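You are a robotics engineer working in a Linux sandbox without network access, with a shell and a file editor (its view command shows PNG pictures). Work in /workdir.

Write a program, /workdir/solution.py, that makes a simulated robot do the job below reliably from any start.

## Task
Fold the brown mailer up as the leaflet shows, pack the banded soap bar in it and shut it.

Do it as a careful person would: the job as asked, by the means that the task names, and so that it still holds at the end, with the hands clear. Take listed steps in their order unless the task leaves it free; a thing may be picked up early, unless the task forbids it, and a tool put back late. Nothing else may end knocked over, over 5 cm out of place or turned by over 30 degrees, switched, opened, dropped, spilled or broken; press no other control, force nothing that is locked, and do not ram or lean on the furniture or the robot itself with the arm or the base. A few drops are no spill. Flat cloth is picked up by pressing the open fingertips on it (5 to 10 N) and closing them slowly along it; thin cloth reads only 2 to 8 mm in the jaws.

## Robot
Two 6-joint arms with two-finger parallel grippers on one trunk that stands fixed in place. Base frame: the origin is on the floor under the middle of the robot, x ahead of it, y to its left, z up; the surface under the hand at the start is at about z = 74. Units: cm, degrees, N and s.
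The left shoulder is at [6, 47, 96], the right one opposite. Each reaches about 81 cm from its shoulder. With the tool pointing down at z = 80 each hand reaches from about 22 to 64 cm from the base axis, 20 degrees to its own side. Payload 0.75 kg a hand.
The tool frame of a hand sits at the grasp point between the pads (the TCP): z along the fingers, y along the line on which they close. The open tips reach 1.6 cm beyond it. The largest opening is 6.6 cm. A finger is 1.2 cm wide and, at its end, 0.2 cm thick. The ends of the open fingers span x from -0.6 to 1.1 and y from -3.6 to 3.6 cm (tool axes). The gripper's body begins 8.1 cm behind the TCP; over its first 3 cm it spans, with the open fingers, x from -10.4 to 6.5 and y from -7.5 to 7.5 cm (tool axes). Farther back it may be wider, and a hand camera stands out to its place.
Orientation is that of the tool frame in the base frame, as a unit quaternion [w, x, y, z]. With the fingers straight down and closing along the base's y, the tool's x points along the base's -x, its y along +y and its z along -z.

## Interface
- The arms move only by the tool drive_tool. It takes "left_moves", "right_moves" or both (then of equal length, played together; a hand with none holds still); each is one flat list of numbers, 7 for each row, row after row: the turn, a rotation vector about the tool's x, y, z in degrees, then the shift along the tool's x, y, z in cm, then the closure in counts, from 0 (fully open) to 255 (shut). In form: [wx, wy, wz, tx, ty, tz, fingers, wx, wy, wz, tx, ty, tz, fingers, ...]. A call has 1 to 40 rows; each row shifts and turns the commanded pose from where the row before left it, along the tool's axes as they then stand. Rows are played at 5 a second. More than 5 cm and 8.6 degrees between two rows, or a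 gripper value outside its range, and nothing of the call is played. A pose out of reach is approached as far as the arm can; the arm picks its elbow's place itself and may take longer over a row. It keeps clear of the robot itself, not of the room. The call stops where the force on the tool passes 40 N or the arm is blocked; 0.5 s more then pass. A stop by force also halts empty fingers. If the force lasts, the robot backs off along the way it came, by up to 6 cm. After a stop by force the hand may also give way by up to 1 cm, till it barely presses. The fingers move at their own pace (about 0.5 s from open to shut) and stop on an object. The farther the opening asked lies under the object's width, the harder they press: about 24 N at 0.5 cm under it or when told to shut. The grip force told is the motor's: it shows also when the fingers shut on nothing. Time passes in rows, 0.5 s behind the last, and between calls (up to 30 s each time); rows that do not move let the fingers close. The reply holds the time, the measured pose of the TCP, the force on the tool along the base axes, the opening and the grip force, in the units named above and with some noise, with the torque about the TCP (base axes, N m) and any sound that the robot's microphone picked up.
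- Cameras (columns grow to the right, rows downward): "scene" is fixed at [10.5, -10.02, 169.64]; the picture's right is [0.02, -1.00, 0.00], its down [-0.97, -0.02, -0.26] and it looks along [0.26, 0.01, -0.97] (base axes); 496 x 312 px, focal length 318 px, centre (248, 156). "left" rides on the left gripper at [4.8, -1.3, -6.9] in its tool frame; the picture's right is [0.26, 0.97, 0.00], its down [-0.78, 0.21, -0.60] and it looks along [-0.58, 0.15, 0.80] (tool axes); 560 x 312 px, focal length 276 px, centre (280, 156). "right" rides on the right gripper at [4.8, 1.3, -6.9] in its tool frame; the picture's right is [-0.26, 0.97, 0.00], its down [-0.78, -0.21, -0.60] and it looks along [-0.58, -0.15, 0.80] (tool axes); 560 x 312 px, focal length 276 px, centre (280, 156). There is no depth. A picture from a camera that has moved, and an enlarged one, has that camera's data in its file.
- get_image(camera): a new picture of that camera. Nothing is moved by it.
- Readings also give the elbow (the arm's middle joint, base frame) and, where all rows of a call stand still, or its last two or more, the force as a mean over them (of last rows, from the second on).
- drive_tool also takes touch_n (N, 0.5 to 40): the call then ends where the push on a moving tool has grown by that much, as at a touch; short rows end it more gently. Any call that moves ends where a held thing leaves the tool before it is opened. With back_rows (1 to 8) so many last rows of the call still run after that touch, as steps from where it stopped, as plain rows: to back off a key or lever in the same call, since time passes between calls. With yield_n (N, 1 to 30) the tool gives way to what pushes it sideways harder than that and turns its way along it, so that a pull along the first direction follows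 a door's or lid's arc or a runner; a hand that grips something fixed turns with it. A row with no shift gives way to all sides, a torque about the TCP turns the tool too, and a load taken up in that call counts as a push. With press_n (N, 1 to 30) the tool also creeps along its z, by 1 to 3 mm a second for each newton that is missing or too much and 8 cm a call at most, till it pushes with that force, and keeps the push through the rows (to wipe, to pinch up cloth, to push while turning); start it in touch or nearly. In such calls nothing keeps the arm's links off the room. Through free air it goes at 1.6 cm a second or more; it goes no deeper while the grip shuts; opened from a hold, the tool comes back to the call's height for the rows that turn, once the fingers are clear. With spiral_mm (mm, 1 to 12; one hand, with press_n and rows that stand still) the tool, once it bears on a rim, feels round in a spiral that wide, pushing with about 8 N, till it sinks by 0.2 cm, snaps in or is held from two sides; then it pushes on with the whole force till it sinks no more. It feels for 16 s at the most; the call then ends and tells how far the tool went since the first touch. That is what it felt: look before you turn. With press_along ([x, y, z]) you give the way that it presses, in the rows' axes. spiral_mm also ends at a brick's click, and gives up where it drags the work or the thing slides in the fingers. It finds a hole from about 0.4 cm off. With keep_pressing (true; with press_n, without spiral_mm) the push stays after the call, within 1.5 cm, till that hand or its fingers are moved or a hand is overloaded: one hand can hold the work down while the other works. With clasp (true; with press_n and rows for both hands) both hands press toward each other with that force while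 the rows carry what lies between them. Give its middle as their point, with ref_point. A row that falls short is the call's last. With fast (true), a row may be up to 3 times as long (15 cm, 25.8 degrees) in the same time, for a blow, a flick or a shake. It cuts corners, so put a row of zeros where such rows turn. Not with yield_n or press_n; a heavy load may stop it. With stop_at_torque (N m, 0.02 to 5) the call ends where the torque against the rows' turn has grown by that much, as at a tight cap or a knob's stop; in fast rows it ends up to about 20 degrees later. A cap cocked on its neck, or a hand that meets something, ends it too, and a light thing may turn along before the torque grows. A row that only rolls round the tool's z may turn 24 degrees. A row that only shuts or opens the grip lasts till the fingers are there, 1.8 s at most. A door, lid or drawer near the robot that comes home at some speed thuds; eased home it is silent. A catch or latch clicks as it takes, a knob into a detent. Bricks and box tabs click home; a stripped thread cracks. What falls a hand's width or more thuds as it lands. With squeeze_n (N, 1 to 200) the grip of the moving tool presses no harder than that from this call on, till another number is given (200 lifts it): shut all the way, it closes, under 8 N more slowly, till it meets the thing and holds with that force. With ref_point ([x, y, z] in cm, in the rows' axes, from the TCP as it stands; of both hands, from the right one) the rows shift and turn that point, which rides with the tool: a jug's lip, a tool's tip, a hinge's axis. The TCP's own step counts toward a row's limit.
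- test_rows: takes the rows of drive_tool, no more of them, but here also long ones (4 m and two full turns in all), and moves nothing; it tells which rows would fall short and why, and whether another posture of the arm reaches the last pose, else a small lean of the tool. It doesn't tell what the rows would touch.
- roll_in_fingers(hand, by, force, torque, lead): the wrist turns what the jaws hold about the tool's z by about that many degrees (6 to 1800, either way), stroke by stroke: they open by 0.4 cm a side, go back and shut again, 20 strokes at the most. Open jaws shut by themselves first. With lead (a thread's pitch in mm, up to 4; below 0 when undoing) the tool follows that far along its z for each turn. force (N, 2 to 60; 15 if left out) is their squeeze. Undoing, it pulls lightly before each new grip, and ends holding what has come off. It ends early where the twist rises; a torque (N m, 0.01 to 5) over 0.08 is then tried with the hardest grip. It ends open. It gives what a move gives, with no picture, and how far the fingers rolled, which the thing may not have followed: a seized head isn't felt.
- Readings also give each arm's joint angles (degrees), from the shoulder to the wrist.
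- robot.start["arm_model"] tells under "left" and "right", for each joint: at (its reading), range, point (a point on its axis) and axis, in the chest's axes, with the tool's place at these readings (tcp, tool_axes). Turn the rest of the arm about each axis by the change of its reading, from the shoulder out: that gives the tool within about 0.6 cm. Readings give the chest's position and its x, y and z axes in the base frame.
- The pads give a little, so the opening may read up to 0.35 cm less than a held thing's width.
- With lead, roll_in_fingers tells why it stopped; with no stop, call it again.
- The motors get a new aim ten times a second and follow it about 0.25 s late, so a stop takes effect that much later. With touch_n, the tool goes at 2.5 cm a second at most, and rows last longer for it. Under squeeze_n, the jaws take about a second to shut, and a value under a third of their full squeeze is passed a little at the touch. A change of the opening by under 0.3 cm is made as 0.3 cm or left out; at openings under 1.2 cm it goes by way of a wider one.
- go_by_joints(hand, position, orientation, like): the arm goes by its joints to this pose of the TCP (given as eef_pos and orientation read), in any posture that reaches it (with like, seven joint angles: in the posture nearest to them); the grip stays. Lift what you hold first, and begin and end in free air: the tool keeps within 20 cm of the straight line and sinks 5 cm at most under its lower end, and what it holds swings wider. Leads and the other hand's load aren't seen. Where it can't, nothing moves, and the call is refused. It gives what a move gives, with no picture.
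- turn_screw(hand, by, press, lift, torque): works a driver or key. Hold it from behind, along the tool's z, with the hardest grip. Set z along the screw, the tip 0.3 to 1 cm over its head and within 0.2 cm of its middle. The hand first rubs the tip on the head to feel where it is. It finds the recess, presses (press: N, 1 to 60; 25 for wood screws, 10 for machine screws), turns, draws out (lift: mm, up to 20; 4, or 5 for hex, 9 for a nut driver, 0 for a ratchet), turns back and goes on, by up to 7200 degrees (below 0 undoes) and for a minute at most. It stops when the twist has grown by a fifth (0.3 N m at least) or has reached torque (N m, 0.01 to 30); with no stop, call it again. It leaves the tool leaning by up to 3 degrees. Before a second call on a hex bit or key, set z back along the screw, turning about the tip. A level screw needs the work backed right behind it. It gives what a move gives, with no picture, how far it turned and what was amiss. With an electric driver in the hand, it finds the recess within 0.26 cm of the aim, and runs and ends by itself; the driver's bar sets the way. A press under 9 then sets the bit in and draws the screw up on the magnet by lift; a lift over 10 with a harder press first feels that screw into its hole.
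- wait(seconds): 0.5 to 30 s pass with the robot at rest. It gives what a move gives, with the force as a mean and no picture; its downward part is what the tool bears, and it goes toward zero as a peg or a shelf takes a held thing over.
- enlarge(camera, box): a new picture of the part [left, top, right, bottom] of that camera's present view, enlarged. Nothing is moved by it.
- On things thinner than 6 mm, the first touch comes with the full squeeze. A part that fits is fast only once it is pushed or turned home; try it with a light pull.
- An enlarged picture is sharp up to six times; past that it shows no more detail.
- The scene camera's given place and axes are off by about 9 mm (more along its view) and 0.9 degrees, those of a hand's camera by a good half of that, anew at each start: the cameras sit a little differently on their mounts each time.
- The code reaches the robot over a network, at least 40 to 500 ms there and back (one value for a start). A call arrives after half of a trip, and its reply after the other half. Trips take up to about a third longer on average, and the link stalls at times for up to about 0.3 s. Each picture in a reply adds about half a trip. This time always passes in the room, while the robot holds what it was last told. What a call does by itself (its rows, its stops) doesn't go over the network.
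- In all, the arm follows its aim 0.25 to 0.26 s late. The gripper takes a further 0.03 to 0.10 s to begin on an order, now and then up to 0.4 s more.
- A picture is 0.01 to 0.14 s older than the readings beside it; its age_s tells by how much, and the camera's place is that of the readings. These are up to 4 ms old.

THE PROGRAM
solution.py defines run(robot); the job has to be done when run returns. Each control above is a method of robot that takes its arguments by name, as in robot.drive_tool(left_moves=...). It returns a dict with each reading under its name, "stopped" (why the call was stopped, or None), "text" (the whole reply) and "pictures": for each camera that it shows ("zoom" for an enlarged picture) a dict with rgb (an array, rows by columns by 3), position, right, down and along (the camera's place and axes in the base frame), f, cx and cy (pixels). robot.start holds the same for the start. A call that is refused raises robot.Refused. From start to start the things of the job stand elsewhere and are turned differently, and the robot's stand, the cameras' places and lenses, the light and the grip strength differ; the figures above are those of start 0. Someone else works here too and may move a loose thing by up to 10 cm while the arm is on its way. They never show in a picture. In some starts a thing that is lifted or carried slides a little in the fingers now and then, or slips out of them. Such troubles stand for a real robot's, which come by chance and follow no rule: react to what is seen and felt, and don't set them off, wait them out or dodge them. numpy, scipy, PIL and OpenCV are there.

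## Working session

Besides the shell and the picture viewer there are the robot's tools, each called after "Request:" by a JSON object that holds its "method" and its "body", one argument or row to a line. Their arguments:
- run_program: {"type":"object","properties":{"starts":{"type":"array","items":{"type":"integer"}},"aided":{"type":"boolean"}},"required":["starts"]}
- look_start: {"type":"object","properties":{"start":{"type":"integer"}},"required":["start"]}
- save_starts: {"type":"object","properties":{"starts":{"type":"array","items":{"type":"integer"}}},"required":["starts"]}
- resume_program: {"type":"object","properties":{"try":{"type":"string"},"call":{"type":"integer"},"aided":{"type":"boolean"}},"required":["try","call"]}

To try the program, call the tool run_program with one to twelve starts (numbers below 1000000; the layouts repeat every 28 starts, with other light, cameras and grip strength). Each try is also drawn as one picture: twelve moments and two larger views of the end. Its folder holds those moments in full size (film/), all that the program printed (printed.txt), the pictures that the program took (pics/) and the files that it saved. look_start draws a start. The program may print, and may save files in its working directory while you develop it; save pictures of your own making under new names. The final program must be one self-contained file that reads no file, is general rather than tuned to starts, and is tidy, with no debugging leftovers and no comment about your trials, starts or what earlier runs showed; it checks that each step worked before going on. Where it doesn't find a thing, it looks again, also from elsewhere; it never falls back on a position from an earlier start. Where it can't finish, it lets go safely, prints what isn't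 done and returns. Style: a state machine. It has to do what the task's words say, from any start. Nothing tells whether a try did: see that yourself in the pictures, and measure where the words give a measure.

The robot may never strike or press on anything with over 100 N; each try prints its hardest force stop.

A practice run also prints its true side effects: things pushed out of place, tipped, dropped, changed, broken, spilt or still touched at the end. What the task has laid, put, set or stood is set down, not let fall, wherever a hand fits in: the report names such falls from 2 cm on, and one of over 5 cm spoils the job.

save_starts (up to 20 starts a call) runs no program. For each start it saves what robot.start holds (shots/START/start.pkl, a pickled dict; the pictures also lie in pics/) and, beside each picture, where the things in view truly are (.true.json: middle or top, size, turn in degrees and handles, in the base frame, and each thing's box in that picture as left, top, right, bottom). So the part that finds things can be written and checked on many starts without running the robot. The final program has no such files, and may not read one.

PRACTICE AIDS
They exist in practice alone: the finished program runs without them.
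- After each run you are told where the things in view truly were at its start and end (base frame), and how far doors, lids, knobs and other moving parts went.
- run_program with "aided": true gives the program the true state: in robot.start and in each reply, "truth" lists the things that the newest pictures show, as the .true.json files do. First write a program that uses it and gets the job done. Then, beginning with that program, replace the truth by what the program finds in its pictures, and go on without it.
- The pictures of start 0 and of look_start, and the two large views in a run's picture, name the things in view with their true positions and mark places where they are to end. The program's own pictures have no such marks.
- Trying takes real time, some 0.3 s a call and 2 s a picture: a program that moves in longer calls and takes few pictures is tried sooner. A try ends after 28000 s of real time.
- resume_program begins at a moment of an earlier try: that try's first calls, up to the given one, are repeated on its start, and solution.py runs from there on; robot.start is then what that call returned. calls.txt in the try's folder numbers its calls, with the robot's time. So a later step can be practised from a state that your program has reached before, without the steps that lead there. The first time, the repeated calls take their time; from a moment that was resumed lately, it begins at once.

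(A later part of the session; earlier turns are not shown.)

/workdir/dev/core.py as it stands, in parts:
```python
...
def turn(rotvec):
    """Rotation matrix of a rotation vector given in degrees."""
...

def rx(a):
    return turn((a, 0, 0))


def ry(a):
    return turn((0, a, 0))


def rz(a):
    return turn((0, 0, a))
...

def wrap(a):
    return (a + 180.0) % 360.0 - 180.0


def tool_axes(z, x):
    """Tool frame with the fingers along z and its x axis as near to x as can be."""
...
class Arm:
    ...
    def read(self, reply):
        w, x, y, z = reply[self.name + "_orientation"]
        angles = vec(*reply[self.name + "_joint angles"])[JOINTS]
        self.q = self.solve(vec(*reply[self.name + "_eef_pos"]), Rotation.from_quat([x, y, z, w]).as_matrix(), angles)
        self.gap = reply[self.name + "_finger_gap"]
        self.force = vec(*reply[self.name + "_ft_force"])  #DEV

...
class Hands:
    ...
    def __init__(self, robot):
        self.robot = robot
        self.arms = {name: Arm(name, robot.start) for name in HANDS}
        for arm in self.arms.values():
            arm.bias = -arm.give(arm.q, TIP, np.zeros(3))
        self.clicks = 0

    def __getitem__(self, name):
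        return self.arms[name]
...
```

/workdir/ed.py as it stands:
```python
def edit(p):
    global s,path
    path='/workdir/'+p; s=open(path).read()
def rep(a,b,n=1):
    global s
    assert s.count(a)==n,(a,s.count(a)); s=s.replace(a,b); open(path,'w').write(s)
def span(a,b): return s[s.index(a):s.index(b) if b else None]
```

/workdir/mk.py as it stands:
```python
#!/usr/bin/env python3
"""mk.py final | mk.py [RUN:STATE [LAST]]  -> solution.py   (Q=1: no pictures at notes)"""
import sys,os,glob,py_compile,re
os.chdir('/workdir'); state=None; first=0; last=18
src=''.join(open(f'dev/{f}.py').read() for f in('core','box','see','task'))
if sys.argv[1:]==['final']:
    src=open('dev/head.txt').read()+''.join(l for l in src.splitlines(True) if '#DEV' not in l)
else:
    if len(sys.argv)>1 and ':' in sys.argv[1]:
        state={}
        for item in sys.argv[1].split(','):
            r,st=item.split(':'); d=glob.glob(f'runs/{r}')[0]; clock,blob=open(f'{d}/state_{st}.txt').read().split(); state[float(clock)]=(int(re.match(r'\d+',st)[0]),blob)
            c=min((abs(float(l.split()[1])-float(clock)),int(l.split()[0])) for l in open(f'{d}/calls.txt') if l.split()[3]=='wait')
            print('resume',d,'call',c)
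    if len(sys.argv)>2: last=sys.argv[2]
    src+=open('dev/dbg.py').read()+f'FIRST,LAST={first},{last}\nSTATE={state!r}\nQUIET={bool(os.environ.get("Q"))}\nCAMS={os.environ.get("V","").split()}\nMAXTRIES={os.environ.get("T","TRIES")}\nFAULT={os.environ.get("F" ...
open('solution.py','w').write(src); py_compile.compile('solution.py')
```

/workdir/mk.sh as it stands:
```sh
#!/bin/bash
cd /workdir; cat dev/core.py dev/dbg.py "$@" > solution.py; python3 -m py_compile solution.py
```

```bash
cd /workdir && cat dev/box.py dev/see.py
```

```text
# ---------------------------------------------------------------- the mailer

CARD = 0.3


def _panels():
    """name: (parent, a point on its crease, the way out across the crease, outline) on the flat blank."""
    def across(*half):
        return [*half, *[(x, -y) for x, y in half[::-1]]]

    def along(*half):
        return [*half, *[(-x, y) for x, y in half[::-1]]]

    panels = {
        "base": (None, (-5.15, 0), (1, 0), across((-5.15, 8.82), (5.14, 8.82))),
        "front": ("base", (-5.15, 0), (-1, 0), across((-9.9, 0.4), (-10.6, 1.0), (-10.6, 8.55), (-5.15, 8.55))),
        "back": ("base", (5.14, 0), (1, 0), across((5.14, 8.55), (10.65, 8.55))),
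        "lid": ("back", (10.65, 0), (1, 0), across((10.65, 7.8), (20.61, 7.8))),
        "tuck": ("lid", (20.61, 0), (1, 0), across((20.61, 7.3), (23.6, 7.3), (24.5, 7.05), (25.2, 6.4), (25.45, 5.5))),
    }
    ear = [(5.5, 8.5), (5.5, 12.95), (5.85, 13.3), (8.85, 13.3), (10.3, 10.7), (10.45, 8.5)]
    wing = [(10.8, 7.72), (10.9, 8.2), (11.4, 9.3), (12.3, 10.35), (13.6, 11.4), (15.25, 12.38), (18.35, 12.38), (20.05, 7.72)]
    for side, s in SIDE.items():
        for name, parent, crease, outline in (
                ("front ear", "front", 8.5, [(-x, y) for x, y in ear]),
                ("back ear", "back", 8.5, ear),
                ("wing", "lid", 7.72, wing),
                ("outer", "base", 8.82, along((-5.25, 8.82), (-5.25, 14.34))),
                ("top", f"{side} outer", 14.34, along((-4.92, 14.34), (-4.92, 15.01))),
                ("inner", f"{side} top", 15.01, along((-4.89, 15.01), (-4.6, 20.38), (-0.95, 20.38), (-0.9, 20.68)))):
            panels[f"{side} {name}"] = (parent, (0, s * crease), (0, s), [(x, s * y) for x, y in outline])
    return panels


def _rims(spacing=0.5):
    """Points along the panels' edges: which panel, where on the blank, and the way out there."""
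    rims = []
    for index, (*_, outline) in enumerate(PANELS.values()):
        corners = np.array([(x, y, 0.0) for x, y in outline])
        sense = np.sign(cross(corners, np.roll(corners, -1, 0))[:, 2].sum())
        for a, b in zip(corners, np.roll(corners, -1, 0)):
            length = np.linalg.norm(b - a)
            if length > 1.0:
                way = unit(b - a)
                rims += [(index, a + way * t, sense * cross(way, UP)) for t in np.linspace(0.3, length - 0.3, int(length / spacing))]
    return [np.array(column) for column in zip(*rims)]


PANELS = _panels()
RIM_PANEL, RIM_SPOT, RIM_OUT = _rims()
LOCKED = (90.0, 81.0, 99.0)     # outer wall, top and inner wall of a side whose tab is in its slot


def side_folds(side, outer, top, inner):
    return {f"{side} outer": outer, f"{side} top": top, f"{side} inner": inner}


def locked_folds(side):
    return {**side_folds(side, *LOCKED), **dict.fromkeys(("front", "back", f"{side} front ear", f"{side} back ear"), 89.0)}


class Mailer:
    """Where the mailer's base lies, and how far each crease is folded."""

    def __init__(self, x, y, yaw, folds=None):
        self.centre, self.yaw = vec(x, y, TABLE), yaw
        self.folds = {**dict.fromkeys(PANELS, 0.0), **(folds or {})}

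    @property
    def place(self):
        return vec(*self.centre[:2], self.yaw)

    def locked(self, panel):
        """Whether a side wall whose tab is in its slot holds this panel fast."""
        return any(panel in locked_folds(side) and side_folds(side, *LOCKED).items() <= self.folds.items() for side in HANDS)

    def frame(self, panel="base", folds=None):
        """Rotation and shift that take points of the flat blank to where that panel has them."""
        parent, crease, out, _ = PANELS[panel]
        R, t = self.frame(parent, folds) if parent else (rz(self.yaw), self.centre)
        angle = (folds or {}).get(panel, self.folds[panel])
        fold, pivot = turn((out[1] * angle, -out[0] * angle, 0)), vec(*crease, CARD / 2)
        return R @ fold, t + R @ (pivot - fold @ pivot)

    def point(self, x, y, z, panel="base", folds=None):
        R, t = self.frame(panel, folds)
        return t + R @ vec(x, y, z)

    def way(self, x, y, z):
        return rz(self.yaw) @ vec(x, y, z)

    def axes(self, z, x):
        return tool_axes(self.way(*z), self.way(*x))

    def points(self, panels, spots):
        """Where spots of the blank are now, given the numbers of their panels."""
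        R, t = map(np.array, zip(*map(self.frame, PANELS)))
        return np.einsum("nij,nj->ni", R[panels], spots) + t[panels]

    def faces(self):
        """Corners of both faces of every panel."""
        for panel, (*_, outline) in PANELS.items():
            R, t = self.frame(panel)
            for z in (0.0, CARD):
                yield np.array([(x, y, z) for x, y in outline]) @ R.T + t


# ---------------------------------------------------------------- seeing

class Top(namedtuple("Top", "angle near left")):
    """The work top: how it is turned to the robot, and how far along its own axes its near and left edges lie."""

    def point(self, depth, across):
        return rz(self.angle) @ vec(self.near + depth, self.left - across, TABLE)

    def depth(self, point):
        return (point @ rz(self.angle))[0] - self.near

    def holds(self, points, width):
        """Which points lie in the working area, which begins at the near left corner."""
        u, v, _ = np.moveaxis(points @ rz(self.angle), -1, 0)
        return (self.near < u) & (u < self.near + 45) & (self.left - width < v) & (v < self.left)


def camera_pose(picture):
    """Place and axes (right, down, along) of a camera as its picture gives them."""
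    axes = np.column_stack([picture[key] for key in ("right", "down", "along")])
    return vec(*picture["position"]), Rotation.from_matrix(axes).as_matrix()


def nudged(pose, change):
    """A pose shifted along (cm) and turned about (degrees) its own axes."""
    p, R = pose
    return p + R @ change[:3], R @ turn(change[3:])


def chained(first, second):
    return first[0] + first[1] @ second[0], first[1] @ second[1]


def between(first, second):
    """The second pose in the frame of the first."""
    return first[1].T @ (second[0] - first[0]), first[1].T @ second[1]


class View:
    """A picture, the pose that it was taken from, and what its colours say. Brown beside the work top is no card."""

    def __init__(self, picture, pose, top=None):
        self.pose, self.top, self.f, self.middle = pose, top, picture["f"], vec(picture["cx"], picture["cy"])
        rgb = cv2.GaussianBlur(picture["rgb"].astype(np.float32), (0, 0), 0.8)
        unclipped = rgb[rgb.max(2) < 250]
        white = np.median(unclipped[unclipped[:, 2] >= np.percentile(unclipped[:, 2], 85)], axis=0)
        red, green, blue = np.moveaxis(rgb / white + 0.02, 2, 0)
        warmth, tint, light = np.log(red / blue), np.log(green / np.sqrt(red * blue)), (red + green + blue) / 3
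        self.brown, self.light = red - blue, light
        self.card = ((warmth > 0.25) & (np.abs(tint) < 0.2)).astype(np.float32)
        self.bare = ((self.card == 0) & (light > 0.4)).astype(np.float32)
        self.green = (np.log(green / red) > 0.14) & (tint > 0.07) & (light > 0.2)
        rows, columns = np.indices(light.shape) + 0.5
        self.evidence = self.card * (top.holds(self.ground(np.dstack([columns, rows])), 59) if top else 1) - self.bare

    def project(self, points, pose=None):
        p, R = pose or self.pose
        q = (points - p) @ R
        return self.middle + self.f * q[..., :2] / np.maximum(q[..., 2:], 1.0)

    def ground(self, pixels, height=TABLE):
        """Where the rays through these pixels meet a level plane."""
        p, R = self.pose
        rays = (pixels - self.middle) / self.f @ R[:, :2].T + R[:, 2]
        return p + rays * (height - p[2]) / np.minimum(rays[..., 2:], -1e-3)

    @staticmethod
    def sample(image, pixels):
        return ndimage.map_coordinates(image, [pixels[..., 1] - 0.5, pixels[..., 0] - 0.5], order=1)

    def plan(self, image, angle, along, across):
        """An image laid out on a grid of the table's plane, the grid turned by `angle`."""
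        u, v = np.meshgrid(along, across, indexing="ij")
        return self.sample(image, self.project(np.dstack([u, v, np.full(u.shape, TABLE)]) @ rz(angle).T))

    def mask(self, box):
        """The pixels that the mailer covers."""
        mask = np.zeros(self.card.shape, np.uint8)
        for corners in box.faces():
            cv2.fillPoly(mask, [np.clip((self.project(corners) - 0.5) * 16, -1e5, 1e5).astype(np.int32)], 1, shift=4)
        return mask

    def contour(self, box):
        """Points on the mailer's outline in this view: their panels, spots, pixels and outward normals."""
        low, high, ahead, out = (self.project(box.points(RIM_PANEL, RIM_SPOT + step))
                                 for step in (0, CARD * UP, 0.1 * cross(UP, RIM_OUT), 0.1 * RIM_OUT))
        normals = (ahead - low)[:, ::-1] * (1, -1)
        normals *= (np.sign((normals * (out - low)).sum(1)) / (np.linalg.norm(normals, axis=1) + 1e-9))[:, None]
        upper = (((high - low) * normals).sum(1) > 0)[:, None]
        pixels, mask = np.where(upper, high, low), self.mask(box).astype(np.float32)
        keep = ((pixels > 4) & (pixels < vec(*mask.shape[::-1]) - 4)).all(1) & (np.linalg.norm(ahead - low, axis=1) > 0.1)
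        for step in (2.0, 4.0):
            keep &= self.sample(mask, pixels + step * normals) < 0.3
        return RIM_PANEL[keep], (RIM_SPOT + upper * CARD * UP)[keep], pixels[keep], normals[keep]

    def edges(self, pixels, normals, reach):
        """How far along each normal, within `reach` pixels, card gives way to bare ground (nan: nowhere)."""
        steps = np.arange(-2 * int(reach) - 6, 2 * int(reach) + 7) / 2
        line = pixels[:, None] + normals[:, None] * steps[:, None]
        brown, card, bare = (self.sample(image, line) for image in (self.brown, self.card, self.bare))
        fall = np.maximum(brown[:, 4:-8] - brown[:, 8:-4], 0)
        steps = steps[6:-6]
        merit = fall * card[:, :-12] * bare[:, 12:] * (1 - 0.4 * np.abs(steps) / reach)
        best = merit.argmax(1)
        weights = np.maximum(fall - 0.5 * fall[np.arange(len(best)), best, None], 0) * (np.abs(steps - steps[best, None]) < 1.2)
        return np.where(merit.max(1) > 0.03, weights @ steps / (weights.sum(1) + 1e-9), np.nan)

    def scale(self, box):
        """Pixels to the cm at the mailer."""
        return self.f / np.linalg.norm(box.centre - self.pose[0])


def search(box, views, reach, swing, step=1.0):
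    """The mailer moved, by up to `reach` cm and `swing` degrees, to where its outline suits the views best."""
    offsets = np.arange(-reach, reach + 1e-6, step)
    shifts = np.array([(x, y, 0) for x in offsets for y in offsets])
    yaws = np.arange(-swing, swing + 1e-6, 4 * step)
    scores = np.zeros((len(yaws), len(shifts)))
    for view in views:
        panels, spots, pixels, normals = (column[::3] for column in view.contour(box))
        points = box.points(panels, spots)
        depths = (points - view.pose[0]) @ view.pose[1][:, 2]
        outward = normals @ view.pose[1][:, :2].T * (depths / view.f * view.scale(box) * 0.7 * step)[:, None]
        for i, yaw in enumerate(yaws):
            for sign in (1, -1):
                moved = (points - sign * outward - box.centre) @ rz(yaw).T + box.centre
                scores[i] += sign * view.sample(view.evidence, view.project(moved + shifts[:, None])).sum(1)
    i, k = np.unravel_index(scores.argmax(), scores.shape)
    return Mailer(*(box.place + (*shifts[k, :2], yaws[i])), box.folds)


def align(views, build, leeway, reaches=(1.2, 0.9, 0.6, 0.4, 0.3, 0.3)):
    """Fit the mailer's outline to the views.

    `build` makes a mailer and the views' poses from numbers that stray from zero by about `leeway`.
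    Gives the best numbers, and how many points of the outline were met of how many that were in sight."""
    leeway, x = np.asarray(leeway, float), np.zeros(len(leeway))
    for reach in reaches:
        box, poses = build(x)
        matches, seen = [], 0
        for view, pose in zip(views, poses):
            view.pose = pose
            panels, spots, pixels, normals = view.contour(box)
            offsets = view.edges(pixels, normals, max(reach * view.scale(box), 2))
            found = np.isfinite(offsets)
            seen += (found | (view.sample(np.abs(view.evidence), pixels + 3 * normals) > 0.5)).sum()
            matches.append((panels[found], spots[found], (pixels + normals * offsets[:, None])[found], normals[found] / view.scale(box)))

        def misses(numbers):
            trial, trial_poses = build(numbers)
            return np.concatenate([((view.project(trial.points(panels, spots), pose) - pixels) * normals).sum(1)
                                   for view, pose, (panels, spots, pixels, normals) in zip(views, trial_poses, matches)])
        miss = misses(x)
        slopes = np.column_stack([(misses(x + step) - miss) * 100 for step in np.diag(leeway / 100)])
        change = np.zeros(len(x))
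        for _ in range(4):
            weights = 1 / ((0.25 * reach + 0.1) ** 2 * (1 + ((miss + slopes @ change) / (0.25 * reach)) ** 2))
            change = -np.linalg.solve(slopes.T * weights @ slopes + np.eye(len(x)), slopes.T * weights @ miss + x / leeway)
        x = x + change * leeway
    for view, pose in zip(views, build(x)[1]):
        view.pose = pose
    return x, int((np.abs(miss + slopes @ change) < 0.15).sum()), int(seen)


def locate_camera(view, box):
    """Correct a view's pose by the flat blank; tells whether the blank was seen well enough for that."""
    seeming = search(box, [view], 6, 12)
    back = rz(box.yaw - seeming.yaw)
    guess = box.centre + back @ (view.pose[0] - seeming.centre), back @ view.pose[1]
    _, met, seen = align([view], lambda x: (box, [nudged(guess, x)]), [1.5] * 3 + [3] * 3, (2.0, 1.6, 1.2, 1.2, 0.9, 0.6, 0.4, 0.3, 0.2, 0.2))
    return met > max(50, 0.7 * seen)


def follow(box, views, panels=()):
    """The mailer's place and the folds of these panels as the views have them, and the share of its outline that fits."""
    poses, count = [view.pose for view in views], 3 + len(panels)

    def build(x):
        folds = {**box.folds, **{panel: box.folds[panel] + change for panel, change in zip(panels, x[3:])}}
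        return Mailer(*(box.place + x[:3]), folds), [nudged(pose, vec(0, 0, 0, *x[count + 3 * i:][:3])) for i, pose in enumerate(poses)]
    x, met, seen = align(views, build, [2, 2, 5] + [8] * len(panels) + [0.15] * 3 * len(views))
    for view, pose in zip(views, poses):
        view.pose = pose
    return build(x)[0], met / max(seen, 60)


def likeliest(box, views, choices):
    """Of these sets of folds, the one with which the mailer covers the most card and the least bare ground."""
    def merit(folds):
        trial = Mailer(*box.place, {**box.folds, **folds})
        covered = sum(view.evidence[view.mask(trial) > 0].sum() / view.scale(box) ** 2 for view in views)
        return covered - 0.02 * sum(abs(angle - box.folds[panel]) for panel, angle in folds.items())
    return max(choices, key=merit)


def possible_folds(part):
    """The ways in which a panel, a whole side wall, or the lid with its tuck flap may stand."""
    if part == "closure":
        tucked = [(lid, np.interp(lid, (60, 72, 91), (113, 101, 88))) for lid in np.arange(61.0, 92, 5)]
        return [{"lid": lid, "tuck": tuck} for lid, tuck in tucked + [(lid, 70.0) for lid in np.arange(-60.0, 86, 5)]]
    if part in HANDS:
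        loose = [(outer, curl / 2, curl / 2) for outer in range(0, 75, 10) for curl in range(0, 130, 30)]
        return [*(side_folds(part, *angles) for angles in loose), locked_folds(part)]
    low, high = {"lid": (-65, 95), "tuck": (0, 130)}.get(part, (-25, 115) if " " in part else (0, 110))
    return [{part: float(angle)} for angle in range(low, high + 1, 5)]


def track(box, views, parts=(), reach=12, swing=24):
    """Find the mailer again, these parts newly folded; gives it and the share of its outline that fits."""
    for step in (1.0, 0.5):
        box = search(box, views, reach, swing, step)
        for part in parts:
            if not box.locked(part):
                box.folds.update(likeliest(box, views, possible_folds(part)))
        free = [panel for panel, angle in box.folds.items() if abs(angle) > 2 and not box.locked(panel)]
        box, fit = follow(box, views, free)
        reach, swing = 1.0, 2.0
    return box, fit


def find_top(box, scene, views):
    """The work top ends on its left where a wooden table begins, and toward the robot where the pictures turn dark."""
    depths, widths = np.arange(12, 36, 0.5), np.arange(-15, 42, 0.25)
    ends, steps = dict.fromkeys(range(-45, 46, 15), 0), 0
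    for view in (scene, *views):
        brown = view.card * (1 - view.mask(box))
        for angle in ends:
            bare, wood = (view.plan(image, angle, np.arange(23, 60), widths) > 0.5 for image in (view.bare, brown))
            ends[angle] += (bare[:, :-24] & bare[:, 2:-22] & ~bare[:, 6:-18] & wood[:, 14:-10] & wood[:, 24:]).sum(0)
    rival, angle = sorted(ends, key=lambda angle: ends[angle].max())[-2:]
    if ends[angle].max() < max(20, 1.5 * ends[rival].max()):
        raise Trouble("the work top's edges are not in sight")
    for view in (scene, *views) if angle else (scene,):      # a square edge is too like the robot's chest for the hand cameras
        light = view.plan(view.light, angle, depths, np.arange(-70, 25))
        steps += ((light[3:] > 0.55) & (light[:-3] < 0.72 * light[3:])).sum(1)
    return Top(angle, depths[np.argmax(steps > 0.8 * steps.max())] + 1.0, widths[ends[angle].argmax()] + 1.0)


SOAP = vec(10.5, 5.1, 3.0)
CUBE = np.array([(x, y, z) for x in (-0.5, 0.5) for y in (-0.5, 0.5) for z in (0, 1)])
Soap = namedtuple("Soap", "centre yaw size miss")


def find_soap(views):
    """Fit the soap bar, lying on any of its faces, to the green in the views; None if there is none."""
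    blobs = []
    for view in views:
        count, labels, stats, _ = cv2.connectedComponentsWithStats(cv2.morphologyEx(view.green.astype(np.uint8), cv2.MORPH_OPEN, np.ones((2, 2))))
        rows, columns = np.nonzero((labels > 0) & (stats[labels, cv2.CC_STAT_AREA] > 12))
        pixels = np.column_stack([columns, rows]) + 0.5
        spots = view.ground(pixels, TABLE + 2.5)
        near = view.top.holds(spots + rz(view.top.angle) @ (5, 0, 0), 72)
        if near.sum() > 40:
            near &= np.linalg.norm(spots - np.median(spots[near], axis=0), axis=1) < 11
            blobs.append((view, pixels[near], spots[near]))
    if not blobs:
        return None
    ways = np.array([(cos(a), sin(a)) for a in range(0, 360, 15)]).T
    spots = max((spots for *_, spots in blobs), key=len)
    (x, y), (first, second), heading = cv2.minAreaRect(spots[:, :2].astype(np.float32))

    def misses(place, size):
        corners = CUBE * size @ rz(place[2]).T + (*place[:2], TABLE)
        beyond = [((view.project(corners) @ ways).max(0) - (pixels @ ways).max(0) - 1) * np.linalg.norm(corners[0] - view.pose[0]) / view.f
                  for view, pixels, _ in blobs]
        return np.concatenate(beyond) - 0.2
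    fits = [(least_squares(misses, (x, y, heading + 90 * (second > first)), args=(size,), loss="soft_l1", f_scale=0.15), size)
            for size in (SOAP, SOAP[[0, 2, 1]], SOAP[[1, 2, 0]])]
    fit, size = min(fits, key=lambda pair: pair[0].cost * pair[1][2])
    return Soap(vec(*fit.x[:2], TABLE), (fit.x[2] + 90) % 180 - 90, size, np.median(np.abs(fit.fun)))


def soap_in_place(soap, view):
    """Whether the green that a close view shows lies where the soap bar was found."""
    corners = CUBE * (soap.size + (2.0, 1.0, 0.2)) @ rz(soap.yaw).T + soap.centre
    outline = cv2.fillConvexPoly(np.zeros(view.green.shape, np.uint8), cv2.convexHull(view.project(corners).astype(np.int32)), 1)
    pixels = np.argwhere(view.green)
    near = pixels[np.linalg.norm(view.ground(pixels[:, ::-1] + 0.5) - soap.centre, axis=1) < 16]
    return outline[tuple(near.T)].sum() > max(1500, 0.97 * len(near))


def soap_inside(box, views):
    """Whether the soap bar is seen lying in the tray."""
    spots = np.concatenate([view.ground(np.argwhere(view.green)[:, ::-1] + 0.5, TABLE + CARD + SOAP[2]) for view in views])
    spots = np.abs((spots - box.centre) @ rz(box.yaw))
    near, within = (spots[:, :2] < (16, 20)).all(1).sum(), (spots[:, :2] < (5.0, 8.0)).all(1).sum()
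    return within > max(80, 0.9 * near)


# How the hands are held to look at the mailer: (lean, bearing, roll)
WATCH, LOW = (10, 70, 70), (36, 88, 88)
STANCES = ((15, 55, 0), (25, 55, -60), (50, 90, -150), (50, 120, -30), (35, 90, 0), (50, 120, 0), (35, 90, 30),
           (25, 90, 150), (35, 20, -150), (35, 0, 150), (25, 0, 120))
# How far an arm may be off its readings: joints (degrees), base (cm), camera mount (cm, degrees)
ARM_LEEWAY = vec(0.7, 0.4, 0.6, 2.5, 2.5, 1.5, 0.8, 0.3, 0.15, 0.5, 0.5, 0.5, 0.6, 0.6, 0.6)


class Eyes:
    """The three cameras, and where they truly are."""

    def __init__(self, robot, hands):
        self.robot, self.hands = robot, hands
        pictures = robot.start["pictures"]
        self.given = {name: between(hands[name].pose(), camera_pose(pictures[name])) for name in HANDS}
        self.mounts = dict(self.given)
        self.scene, self.top = View(pictures["scene"], camera_pose(pictures["scene"])), None

    def hand_view(self, name):
        arm, picture = self.hands[name], self.robot.get_image(camera=name)["pictures"][name]
        arm.q = arm.solve(*chained(camera_pose(picture), between(self.given[name], (np.zeros(3), np.eye(3)))), arm.q)
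        return View(picture, chained(arm.pose(), self.mounts[name]), self.top)

    def scene_view(self, middle, radius):
        """The scene camera's view, enlarged to what lies within `radius` of a point."""
        size = vec(*self.scene.card.shape[::-1])
        half = np.minimum(size / size[1] * radius * self.scene.f / np.linalg.norm(middle - self.scene.pose[0]), size / 2)
        centre = np.clip(self.scene.project(middle), half, size - half)
        reply = self.robot.enlarge(camera="scene", box=[int(round(v)) for v in (*(centre - half), *(centre + half))])
        return View(reply["pictures"]["zoom"], self.scene.pose, self.top)

    def views(self, box):
        return [*map(self.hand_view, HANDS), self.scene_view(box.point(3, 0, 4), 24)]

    def stance(self, name, stance, target, distance):
        """Aim of an open hand whose camera has the target a little above its fingertips."""
        R, (offset, axes) = slanted(name, *stance), self.given[name]
        return Aim(target - R @ (distance * axes @ unit((0, -0.2, 1)) + offset), R, OPEN, at=(0, 0, 0))

    def sightings(self, name, box):
        """Joint readings and views of a hand that looks at the flat blank from all round."""
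        arm, found = self.hands[name], []
        target = np.clip(box.point(3, 0, 0), (30, -15, 0), (45, 15, TABLE))
        outward = (target - arm.points[1]) * (1, 1, 0)
        target -= unit(outward) * max(np.linalg.norm(outward) - 63, 0)
        for stance in STANCES:
            self.hands.travel({name: self.stance(name, stance, target, 24)})
            view = self.hand_view(name)
            found.append((arm.q, view))
        return found

    def calibrate(self, box, sightings):
        """Learn from the sightings how the arms are off, roughly at first and then closely; gives the blank."""
        for least in (3, 7):
            poses = {name: [(q, view.pose) for q, view in sightings[name] if locate_camera(view, box)] for name in HANDS}
            box = self.adjust(box, poses, least)
            for name in HANDS:
                for q, view in sightings[name]:
                    view.pose = chained(self.hands[name].pose(q), self.mounts[name])
        return box

    def adjust(self, box, poses, least):
        """Fit both arms and the blank's place to joint readings and true camera poses, leaving out those that disagree."""
        def unpack(x):
            return Mailer(*(box.place + 3 * x[:3])), dict(zip(HANDS, x[3:].reshape(2, -1) * ARM_LEEWAY))

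        def misses(x):
            blank, arms = unpack(x)
            rows = []
            for name, errors in arms.items():
                for q, pose in poses[name]:
                    p, R = self.hands[name].chain(q + errors[:6])[:2]
                    p, R = chained((p + errors[6:9], R), nudged(self.given[name], errors[9:]))
                    true_p, true_R = chained((blank.centre, rz(blank.yaw)), between((box.centre, rz(box.yaw)), pose))
                    rows.append([*(p - true_p + 18 * (R - true_R)[:, 2]), *(0.3 * rotvec(R @ true_R.T))])
            return np.array(rows)
        x = np.zeros(33)
        while True:
            if min(map(len, poses.values())) < least:
                raise Trouble("the flat blank was not seen well enough")
            x = least_squares(lambda x: np.append(misses(x) / 0.1, x), x, loss="soft_l1", f_scale=2.0).x
            sizes = np.linalg.norm(misses(x)[:, :3], axis=1)
            if sizes.max() < 0.4:
                break
            name, index = [(name, i) for name in HANDS for i in range(len(poses[name]))][sizes.argmax()]
            del poses[name][index]
        blank, arms = unpack(x)
        for name, errors in arms.items():
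            self.hands[name].correct(errors[:6], errors[6:9])
            self.mounts[name] = nudged(self.given[name], errors[9:])
        return blank
```

```bash
cd /workdir && python3 - <<'E'
exec(open('/workdir/ed.py').read())
edit('dev/core.py')
rep("        self.clicks = 0\n\n    def __getitem__","        self.reply, self.clicks = robot.start, 0\n\n    def __getitem__")
E
./mk.py final && cp solution.py final_145.py && wc -l solution.py && grep -n -i -E "DEV|\.say\(|\.note\(|\.seen\(|truth|open\(|\.begin\(|anchor|pickle" solution.py; grep -n "self.reply, self.clicks" solution.py; python3 -m pyflakes solution.py 2>&1 | head; python3 - <<'E'
import ast,re
src=open('/workdir/solution.py').read(); t=ast.parse(src)
names=[n.name for n in ast.walk(t) if isinstance(n,(ast.FunctionDef,ast.ClassDef))]
print('unused:',[n for n in names if len(re.findall(r'\b'+n+r'\b',src))<2])
print('longest line',max(map(len,src.splitlines())))
E
grep -n "#" solution.py | cut -c1-200 | grep -v -- "-----"
```

```text
1809 solution.py
284:        self.reply, self.clicks = robot.start, 0
python3.13: No module named pyflakes
unused: ['rx', 'ry', 'wrap', 'run', '__getitem__']
longest line 152
116:FRICTION = vec(0.15, 0.75, 0.25, 0.15, 0.25, 0.15)       # lag of each joint, degrees
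117:STIFFNESS = vec(43, 265, 227, 10.4, 37, 10.4) * 1.5      # N m / rad
120:TIP = vec(0.45, 0.0, 1.6)                                # end of the shut fingers, tool axes
164:        self.offsets, self.shift = np.zeros(6), np.zeros(3)     # true angles and base against the readings
165:        self.stretch = 58.3                                      # how far the wrist may go from the shoulder
166:        self.bias, self.friction = np.zeros(6), FRICTION.copy()  # what a command has to lead by
343:            row = re.search(r"row (\d+).*held thing left", stop)     # card that gives way between the fingers stops a call too
479:LOCKED = (90.0, 81.0, 99.0)     # outer wall, top and inner wall of a side whose tab is in its slot
768:    for view in (scene, *views) if angle else (scene,):      # a square edge is too like the robot's chest for the hand cameras
825:# How the hands are held to look at the mailer: (lean, bearing, roll)
829:# How far an arm may be off its readings: joints (degrees), base (cm), camera mount (cm, degrees)
922:# Where the mailer lies for a step, so that both hands can work on it. With the work top square to the robot: (x, y, heading);
923:# with the top at a slant: (depth from its near edge, place along that edge, heading).
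940:        self.route = []                          # the way that the soap bar has come, while it is in the hand
941:        self.go = 1                              # how many times the present step has been begun
1128:                self.pinch_front(name, 3.0 * SIDE[name], 26, -1, 1.5 if self.box.locked("right outer") else 3.0)    # above the soap
1160:# How the hand is held while it turns an ear: (ear's angle, lean, bearing, roll)
1167:# Where and how the other hand holds the floor down meanwhile: (x, y, lean, bearing, roll)
1169:# Folds from which on an ear counts as folded in, and a wing as turned far enough to be crimped
1212:            hands["right"].stretch = 56.3        # this arm works far out there, and an arm that is almost straight misjudges its force
1214:    # -- front and back walls
1348:    # -- ears and side walls
1358:        clear = 1.8 if "back" in panel else -0.8 - 4 * cos(self.box.folds["front"])    # the wall leans out over the ear
1434:            (R, finger), x = axes(tilt), np.interp(curl, (80, 135), (-3.0, -1.1))    # at first the camera has to pass in front of the lid
1446:        else:                                                                        # it was rolled before, and has sprung open
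1489:    # -- packing
1521:                hands.travel({"right": stance.about(target)})            # a hand that has to lean still looks at the target
1564:        if self.slanting:        # a leaning hand passes over the wing, so it turns once it is clear of the other soaps
1576:        tilt = np.clip(taken, -24, 24)                                           # with more, the camera would meet the side wall
1577:        height = 7.6 + soap.size[0] / 2 * sin(np.linalg.norm(taken - tilt))      # a tipped bar hangs lower
1591:    # -- the lid
```

```bash
cd /workdir && grep -n -E "\b(rx|ry|wrap)\b" dev/dbg.py dev/box.py dev/see.py dev/task.py dev/carryscan.py | head; python3 - <<'E'
exec(open('/workdir/ed.py').read())
edit('dev/core.py')
rep("def rx(a):\n    return turn((a, 0, 0))\n\n\ndef ry(a):\n    return turn((0, a, 0))\n\n\n","")
rep("def wrap(a):\n    return (a + 180.0) % 360.0 - 180.0\n\n\n","")
edit('dev/task.py')
rep("        self.route = []                          # the way","        self.route = []                          # the way")
E
./mk.py final && cp solution.py final_145.py && wc -l solution.py && python3 - <<'E'
import ast,builtins,symtable
src=open('/workdir/solution.py').read()
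ns={}; exec(compile(src,'s','exec'),ns)
bad=set()
def walk(t):
    for s in t.get_symbols():
        if s.is_global() and s.is_referenced() and s.get_name() not in ns and not hasattr(builtins,s.get_name()): bad.add(s.get_name())
    for c in t.get_children(): walk(c)
walk(symtable.symtable(src,'s','exec')); print('undefined:',bad)
E
```

```text
1797 solution.py
undefined: {'y', 'state', 'z', 'x'}
```

Request:
{"method": "run_program", "body": {
  "starts": [411,412,413,414,415,416,417,418,420,421,435,447]
}}

```text
start 411: the program ran to its end; ended at 1230 s after 639 calls; force stops 0; side effects: none; picture: runs/145_start411/film.png
truly, at the start (base frame, cm): brown mailer middle [31.2, -3.2, 74.1], turned -108.0 degrees; banded soap bar middle [28.1, -33.4, 75.5], turned -4.0 degrees; brown mailer inside top [31.6, -3.3, 74.3], turned -108.0 degrees; guest soap middle [32.8, -42.0, 76.7], turned -92.0 degrees; guest soap middle [38.8, -42.0, 76.7], turned -88.0 degrees; guest soap middle [44.8, -42.0, 76.7], turned -93.0 degrees; brown mailer front wall middle [23.7, -0.8, 74.1], turned to 0.0 degrees (shut 90.0, open 0.0); brown mailer right inner wall middle [25.7, -20.0, 74.1], turned to -0.0 degrees (shut 90.0, open 0.0); brown mailer back wall middle [38.7, -5.7, 74.1], turned to -0.0 degrees (shut 90.0, open 0.0); brown mailer right front ear middle [20.5, -11.0, 74.1], turned to -0.0 degrees (shut 90.0, open 0.0); brown mailer right outer wall middle [27.6, -14.2, 74.1], turned to -0.0 degrees (shut 90.0, open 0.0); brown mailer right wall top middle [26.7, -17.2, 74.1], turned to -0.0 degrees (shut 90.0, open 0.0); brown mailer left front ear middle [27.1, 9.4, 74.1], turned to -0.0 degrees (shut 90.0, open 0.0); brown mailer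 left outer wall middle [34.7, 7.8, 74.1], turned to -0.0 degrees (shut 90.0, open 0.0); brown mailer right back ear middle [35.3, -15.8, 74.1], turned to 0.0 degrees (shut 90.0, open 0.0); brown mailer right lid wing middle [43.1, -17.3, 74.1], turned to 0.0 degrees (shut 90.0, open 0.0)
truly, at the end (base frame, cm): guest soap middle [32.8, -42.0, 76.7], turned -92.0 degrees; guest soap middle [26.8, -42.0, 76.7], turned -87.0 degrees; guest soap middle [38.8, -42.0, 76.7], turned -88.0 degrees; guest soap middle [44.8, -42.0, 76.7], turned -93.0 degrees; brown mailer right wall top middle [32.3, -15.0, 79.7], turned to 80.4 degrees (shut 90.0, open 0.0); brown mailer right outer wall middle [32.3, -15.3, 76.9], turned to 89.6 degrees (shut 90.0, open 0.0); brown mailer right inner wall middle [32.4, -14.6, 77.1], turned to 98.7 degrees (shut 90.0, open 0.0); brown mailer right lid wing middle [32.4, -14.1, 77.4], turned to 91.4 degrees (shut 90.0, open 0.0); brown mailer left wall top middle [32.7, 2.0, 79.7], turned to 79.9 degrees (shut 90.0, open 0.0); brown mailer left outer wall middle [32.7, 2.4, 76.9], turned to 89.6 degrees (shut 90.0, open 0.0); brown mailer left inner wall middle [32.7, 1.6, 77.1], turned to 99.2 degrees (shut 90.0, open 0.0); brown mailer lid middle [32.5, -6.5, 79.4], turned to 91.3 degrees (shut 90.0, open 0.0); brown mailer tuck flap middle [27.6, -6.4, 76.8], turned to 88.2 degrees (shut 90.0, open 0.0); brown mailer front wall middle [27.3, -6.4, 76.9], turned to 89.1 degrees (shut 90.0, open 0.0); brown mailer back wall middle [37.6, -6.6, 76.9], turned to 91.4 degrees (shut 90.0, open 0.0); washcloth middle [34.1, -62.7, 76.0], its own corners [[35.4, -62.5, 74.5], [42.9, -70.9, 74.5], [22.1, -62.0, 74.5], [34.6, -48.8, 74.6]],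 40% lying open
truly, parts that move: brown mailer front wall turns from 90 (shut) to 0 (open) degrees: 0 at the start, 0 to 139.6 on the way, 89.1 at the end; brown mailer right inner wall turns from 90 (shut) to 0 (open) degrees: -0 at the start, -0 to 111.2 on the way, 98.7 at the end; brown mailer back wall turns from 90 (shut) to 0 (open) degrees: -0 at the start, -0 to 147.1 on the way, 91.4 at the end; brown mailer right front ear turns from 90 (shut) to 0 (open) degrees: -0 at the start, -10.3 to 146.5 on the way, 89.4 at the end; brown mailer right outer wall turns from 90 (shut) to 0 (open) degrees: -0 at the start, -0.6 to 90.5 on the way, 89.6 at the end; brown mailer right wall top turns from 90 (shut) to 0 (open) degrees: -0 at the start, -0.3 to 98.4 on the way, 80.4 at the end; brown mailer left front ear turns from 90 (shut) to 0 (open) degrees: -0 at the start, -10.3 to 149.2 on the way, 89.4 at the end; brown mailer left outer wall turns from 90 (shut) to 0 (open) degrees: -0 at the start, -0 to 90.5 on the way, 89.6 at the end
pack the soap bar: the soap bar is not between the fingers
the soap bar is packed and the mailer is shut

start 412: the program ran to its end; ended at 1186 s after 587 calls; force stops 0; side effects: none; picture: runs/145_start412/film.png
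truly, at the start (base frame, cm): brown mailer middle [34.3, 3.7, 74.1], turned -61.0 degrees; banded soap bar middle [31.9, -23.7, 75.5], turned -14.0 degrees; brown mailer inside top [34.7, 3.9, 74.3], turned -61.0 degrees; guest soap middle [32.8, -32.0, 76.7], turned -92.0 degrees; guest soap middle [38.8, -32.0, 76.7], turned -88.0 degrees; guest soap middle [26.8, -32.0, 76.7], turned -87.0 degrees; guest soap middle [44.8, -32.0, 76.7], turned -93.0 degrees; brown mailer left outer wall middle [28.7, 13.8, 74.1], turned to -0.0 degrees (shut 90.0, open 0.0); brown mailer left back ear middle [35.9, 16.8, 74.1], turned to 0.0 degrees (shut 90.0, open 0.0); brown mailer left wall top middle [27.2, 16.5, 74.1], turned to -0.0 degrees (shut 90.0, open 0.0); brown mailer right front ear middle [32.8, -9.5, 74.1], turned to -0.0 degrees (shut 90.0, open 0.0); brown mailer right inner wall middle [43.0, -11.8, 74.1], turned to -0.0 degrees (shut 90.0, open 0.0); brown mailer back wall middle [41.3, 7.5, 74.1], turned to -0.0 degrees (shut 90.0, open 0.0); brown mailer left inner wall middle [25.7, 19.1, 74.1], turned to -0.0 degrees (shut 90.0, open 0.0); brown mailer right wall top middle [41.5, -9.1, 74.1], turned to -0.0 degrees (shut 90.0, open 0.0); brown mailer left front ear middle [22.3, 9.3, 74.1], turned to -0.0 degrees (shut 90.0, open 0.0)
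truly, at the end (base frame, cm): guest soap middle [32.8, -32.0, 76.7], turned -92.0 degrees; guest soap middle [26.8, -32.0, 76.7], turned -87.0 degrees; guest soap middle [38.8, -32.0, 76.7], turned -88.0 degrees; guest soap middle [44.8, -32.0, 76.7], turned -93.0 degrees; brown mailer right wall top middle [32.5, -10.0, 79.7], turned to 81.0 degrees (shut 90.0, open 0.0); brown mailer right outer wall middle [32.5, -10.4, 76.9], turned to 89.6 degrees (shut 90.0, open 0.0); brown mailer right inner wall middle [32.4, -9.7, 77.1], turned to 98.1 degrees (shut 90.0, open 0.0); brown mailer left wall top middle [32.1, 7.0, 79.7], turned to 84.1 degrees (shut 90.0, open 0.0); brown mailer left outer wall middle [32.1, 7.3, 76.9], turned to 89.5 degrees (shut 90.0, open 0.0); brown mailer left inner wall middle [32.1, 6.6, 77.1], turned to 95.1 degrees (shut 90.0, open 0.0); brown mailer lid middle [32.3, -1.5, 79.4], turned to 91.3 degrees (shut 90.0, open 0.0); washcloth middle [34.1, -52.7, 76.0], its own corners [[35.4, -52.5, 74.5], [42.8, -60.9, 74.5], [22.0, -52.0, 74.5], [34.6, -38.8, 74.6]], 40% lying open; brown mailer front wall middle [27.1, -1.6, 76.9], turned to 89.1 degrees (shut 90.0, open 0.0); brown mailer tuck flap middle [27.4, -1.6, 76.8], turned to 88.2 degrees (shut 90.0, open 0.0); brown mailer back wall middle [37.4, -1.4, 76.9], turned to 91.3 degrees (shut 90.0, open 0.0)
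truly, parts that move: brown mailer left outer wall turns from 90 (shut) to 0 (open) degrees: -0 at the start, -0 to 90.5 on the way, 89.5 at the end; brown mailer left back ear turns from 90 (shut) to 0 (open) degrees: 0 at the start, -27.8 to 137.9 on the way, 89.5 at the end; brown mailer left wall top turns from 90 (shut) to 0 (open) degrees: -0 at the start, -0 to 98 on the way, 84.1 at the end; brown mailer right front ear turns from 90 (shut) to 0 (open) degrees: -0 at the start, -8.3 to 147.9 on the way, 89.4 at the end; brown mailer right inner wall turns from 90 (shut) to 0 (open) degrees: -0 at the start, -0 to 111.3 on the way, 98.1 at the end; brown mailer back wall turns from 90 (shut) to 0 (open) degrees: -0 at the start, -0 to 148.2 on the way, 91.3 at the end; brown mailer left inner wall turns from 90 (shut) to 0 (open) degrees: -0 at the start, -0 to 111.2 on the way, 95.1 at the end; brown mailer right wall top turns from 90 (shut) to 0 (open) degrees: -0 at the start, -0.2 to 98.4 on the way, 81 at the end
the soap bar is packed and the mailer is shut

start 413: the program ran to its end; ended at 1172 s after 554 calls; force stops 0; side effects: none; picture: runs/145_start413/film.png
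truly, at the start (base frame, cm): brown mailer middle [37.4, -2.8, 74.1], turned -92.0 degrees; banded soap bar middle [49.6, -25.0, 75.5], turned 17.0 degrees; brown mailer inside top [37.8, -2.8, 74.3], turned -92.0 degrees; brown mailer left outer wall middle [37.8, 8.8, 74.1], turned to -0.0 degrees (shut 90.0, open 0.0); brown mailer left front ear middle [30.1, 8.3, 74.1], turned to -0.0 degrees (shut 90.0, open 0.0); guest soap middle [44.8, -37.0, 76.7], turned -93.0 degrees; brown mailer left wall top middle [38.0, 11.9, 74.1], turned to -0.0 degrees (shut 90.0, open 0.0); guest soap middle [38.8, -37.0, 76.7], turned -88.0 degrees; brown mailer left inner wall middle [38.1, 14.9, 74.1], turned to -0.0 degrees (shut 90.0, open 0.0); brown mailer front wall middle [29.5, -2.4, 74.1], turned to 0.0 degrees (shut 90.0, open 0.0); brown mailer left back ear middle [45.6, 7.6, 74.1], turned to 0.0 degrees (shut 90.0, open 0.0); guest soap middle [32.8, -37.0, 76.7], turned -92.0 degrees; brown mailer back wall middle [45.3, -3.1, 74.1], turned to -0.0 degrees (shut 90.0, open 0.0); guest soap middle [26.8, -37.0, 76.7], turned -87.0 degrees; brown mailer right inner wall middle [36.6, -20.4, 74.1], turned to -0.0 degrees (shut 90.0, open 0.0); brown mailer left lid wing middle [53.4, 6.2, 74.1], turned to 0.0 degrees (shut 90.0, open 0.0)
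truly, at the end (base frame, cm): guest soap middle [32.8, -37.0, 76.7], turned -92.0 degrees; guest soap middle [26.8, -37.0, 76.7], turned -87.0 degrees; guest soap middle [38.8, -37.0, 76.7], turned -88.0 degrees; brown mailer right wall top middle [32.5, -12.2, 79.7], turned to 80.8 degrees (shut 90.0, open 0.0); guest soap middle [44.8, -37.0, 76.7], turned -93.0 degrees; brown mailer right outer wall middle [32.5, -12.6, 76.9], turned to 89.6 degrees (shut 90.0, open 0.0); brown mailer right inner wall middle [32.6, -11.9, 77.1], turned to 98.3 degrees (shut 90.0, open 0.0); brown mailer right lid wing middle [32.6, -11.3, 77.4], turned to 93.3 degrees (shut 90.0, open 0.0); brown mailer left wall top middle [32.8, 4.8, 79.7], turned to 80.9 degrees (shut 90.0, open 0.0); brown mailer left outer wall middle [32.8, 5.1, 76.9], turned to 89.6 degrees (shut 90.0, open 0.0); brown mailer lid middle [32.7, -3.7, 79.4], turned to 91.3 degrees (shut 90.0, open 0.0); brown mailer left inner wall middle [32.8, 4.4, 77.1], turned to 98.2 degrees (shut 90.0, open 0.0); brown mailer tuck flap middle [27.8, -3.7, 76.8], turned to 88.2 degrees (shut 90.0, open 0.0); brown mailer front wall middle [27.5, -3.7, 76.9], turned to 89.1 degrees (shut 90.0, open 0.0); brown mailer back wall middle [37.8, -3.8, 76.9], turned to 91.4 degrees (shut 90.0, open 0.0); washcloth middle [34.1, -57.7, 76.0], its own corners [[35.4, -57.5, 74.5], [42.9, -65.9, 74.5], [22.1, -57.0, 74.5], [34.6, -43.8, 74.6]], 40% lying open
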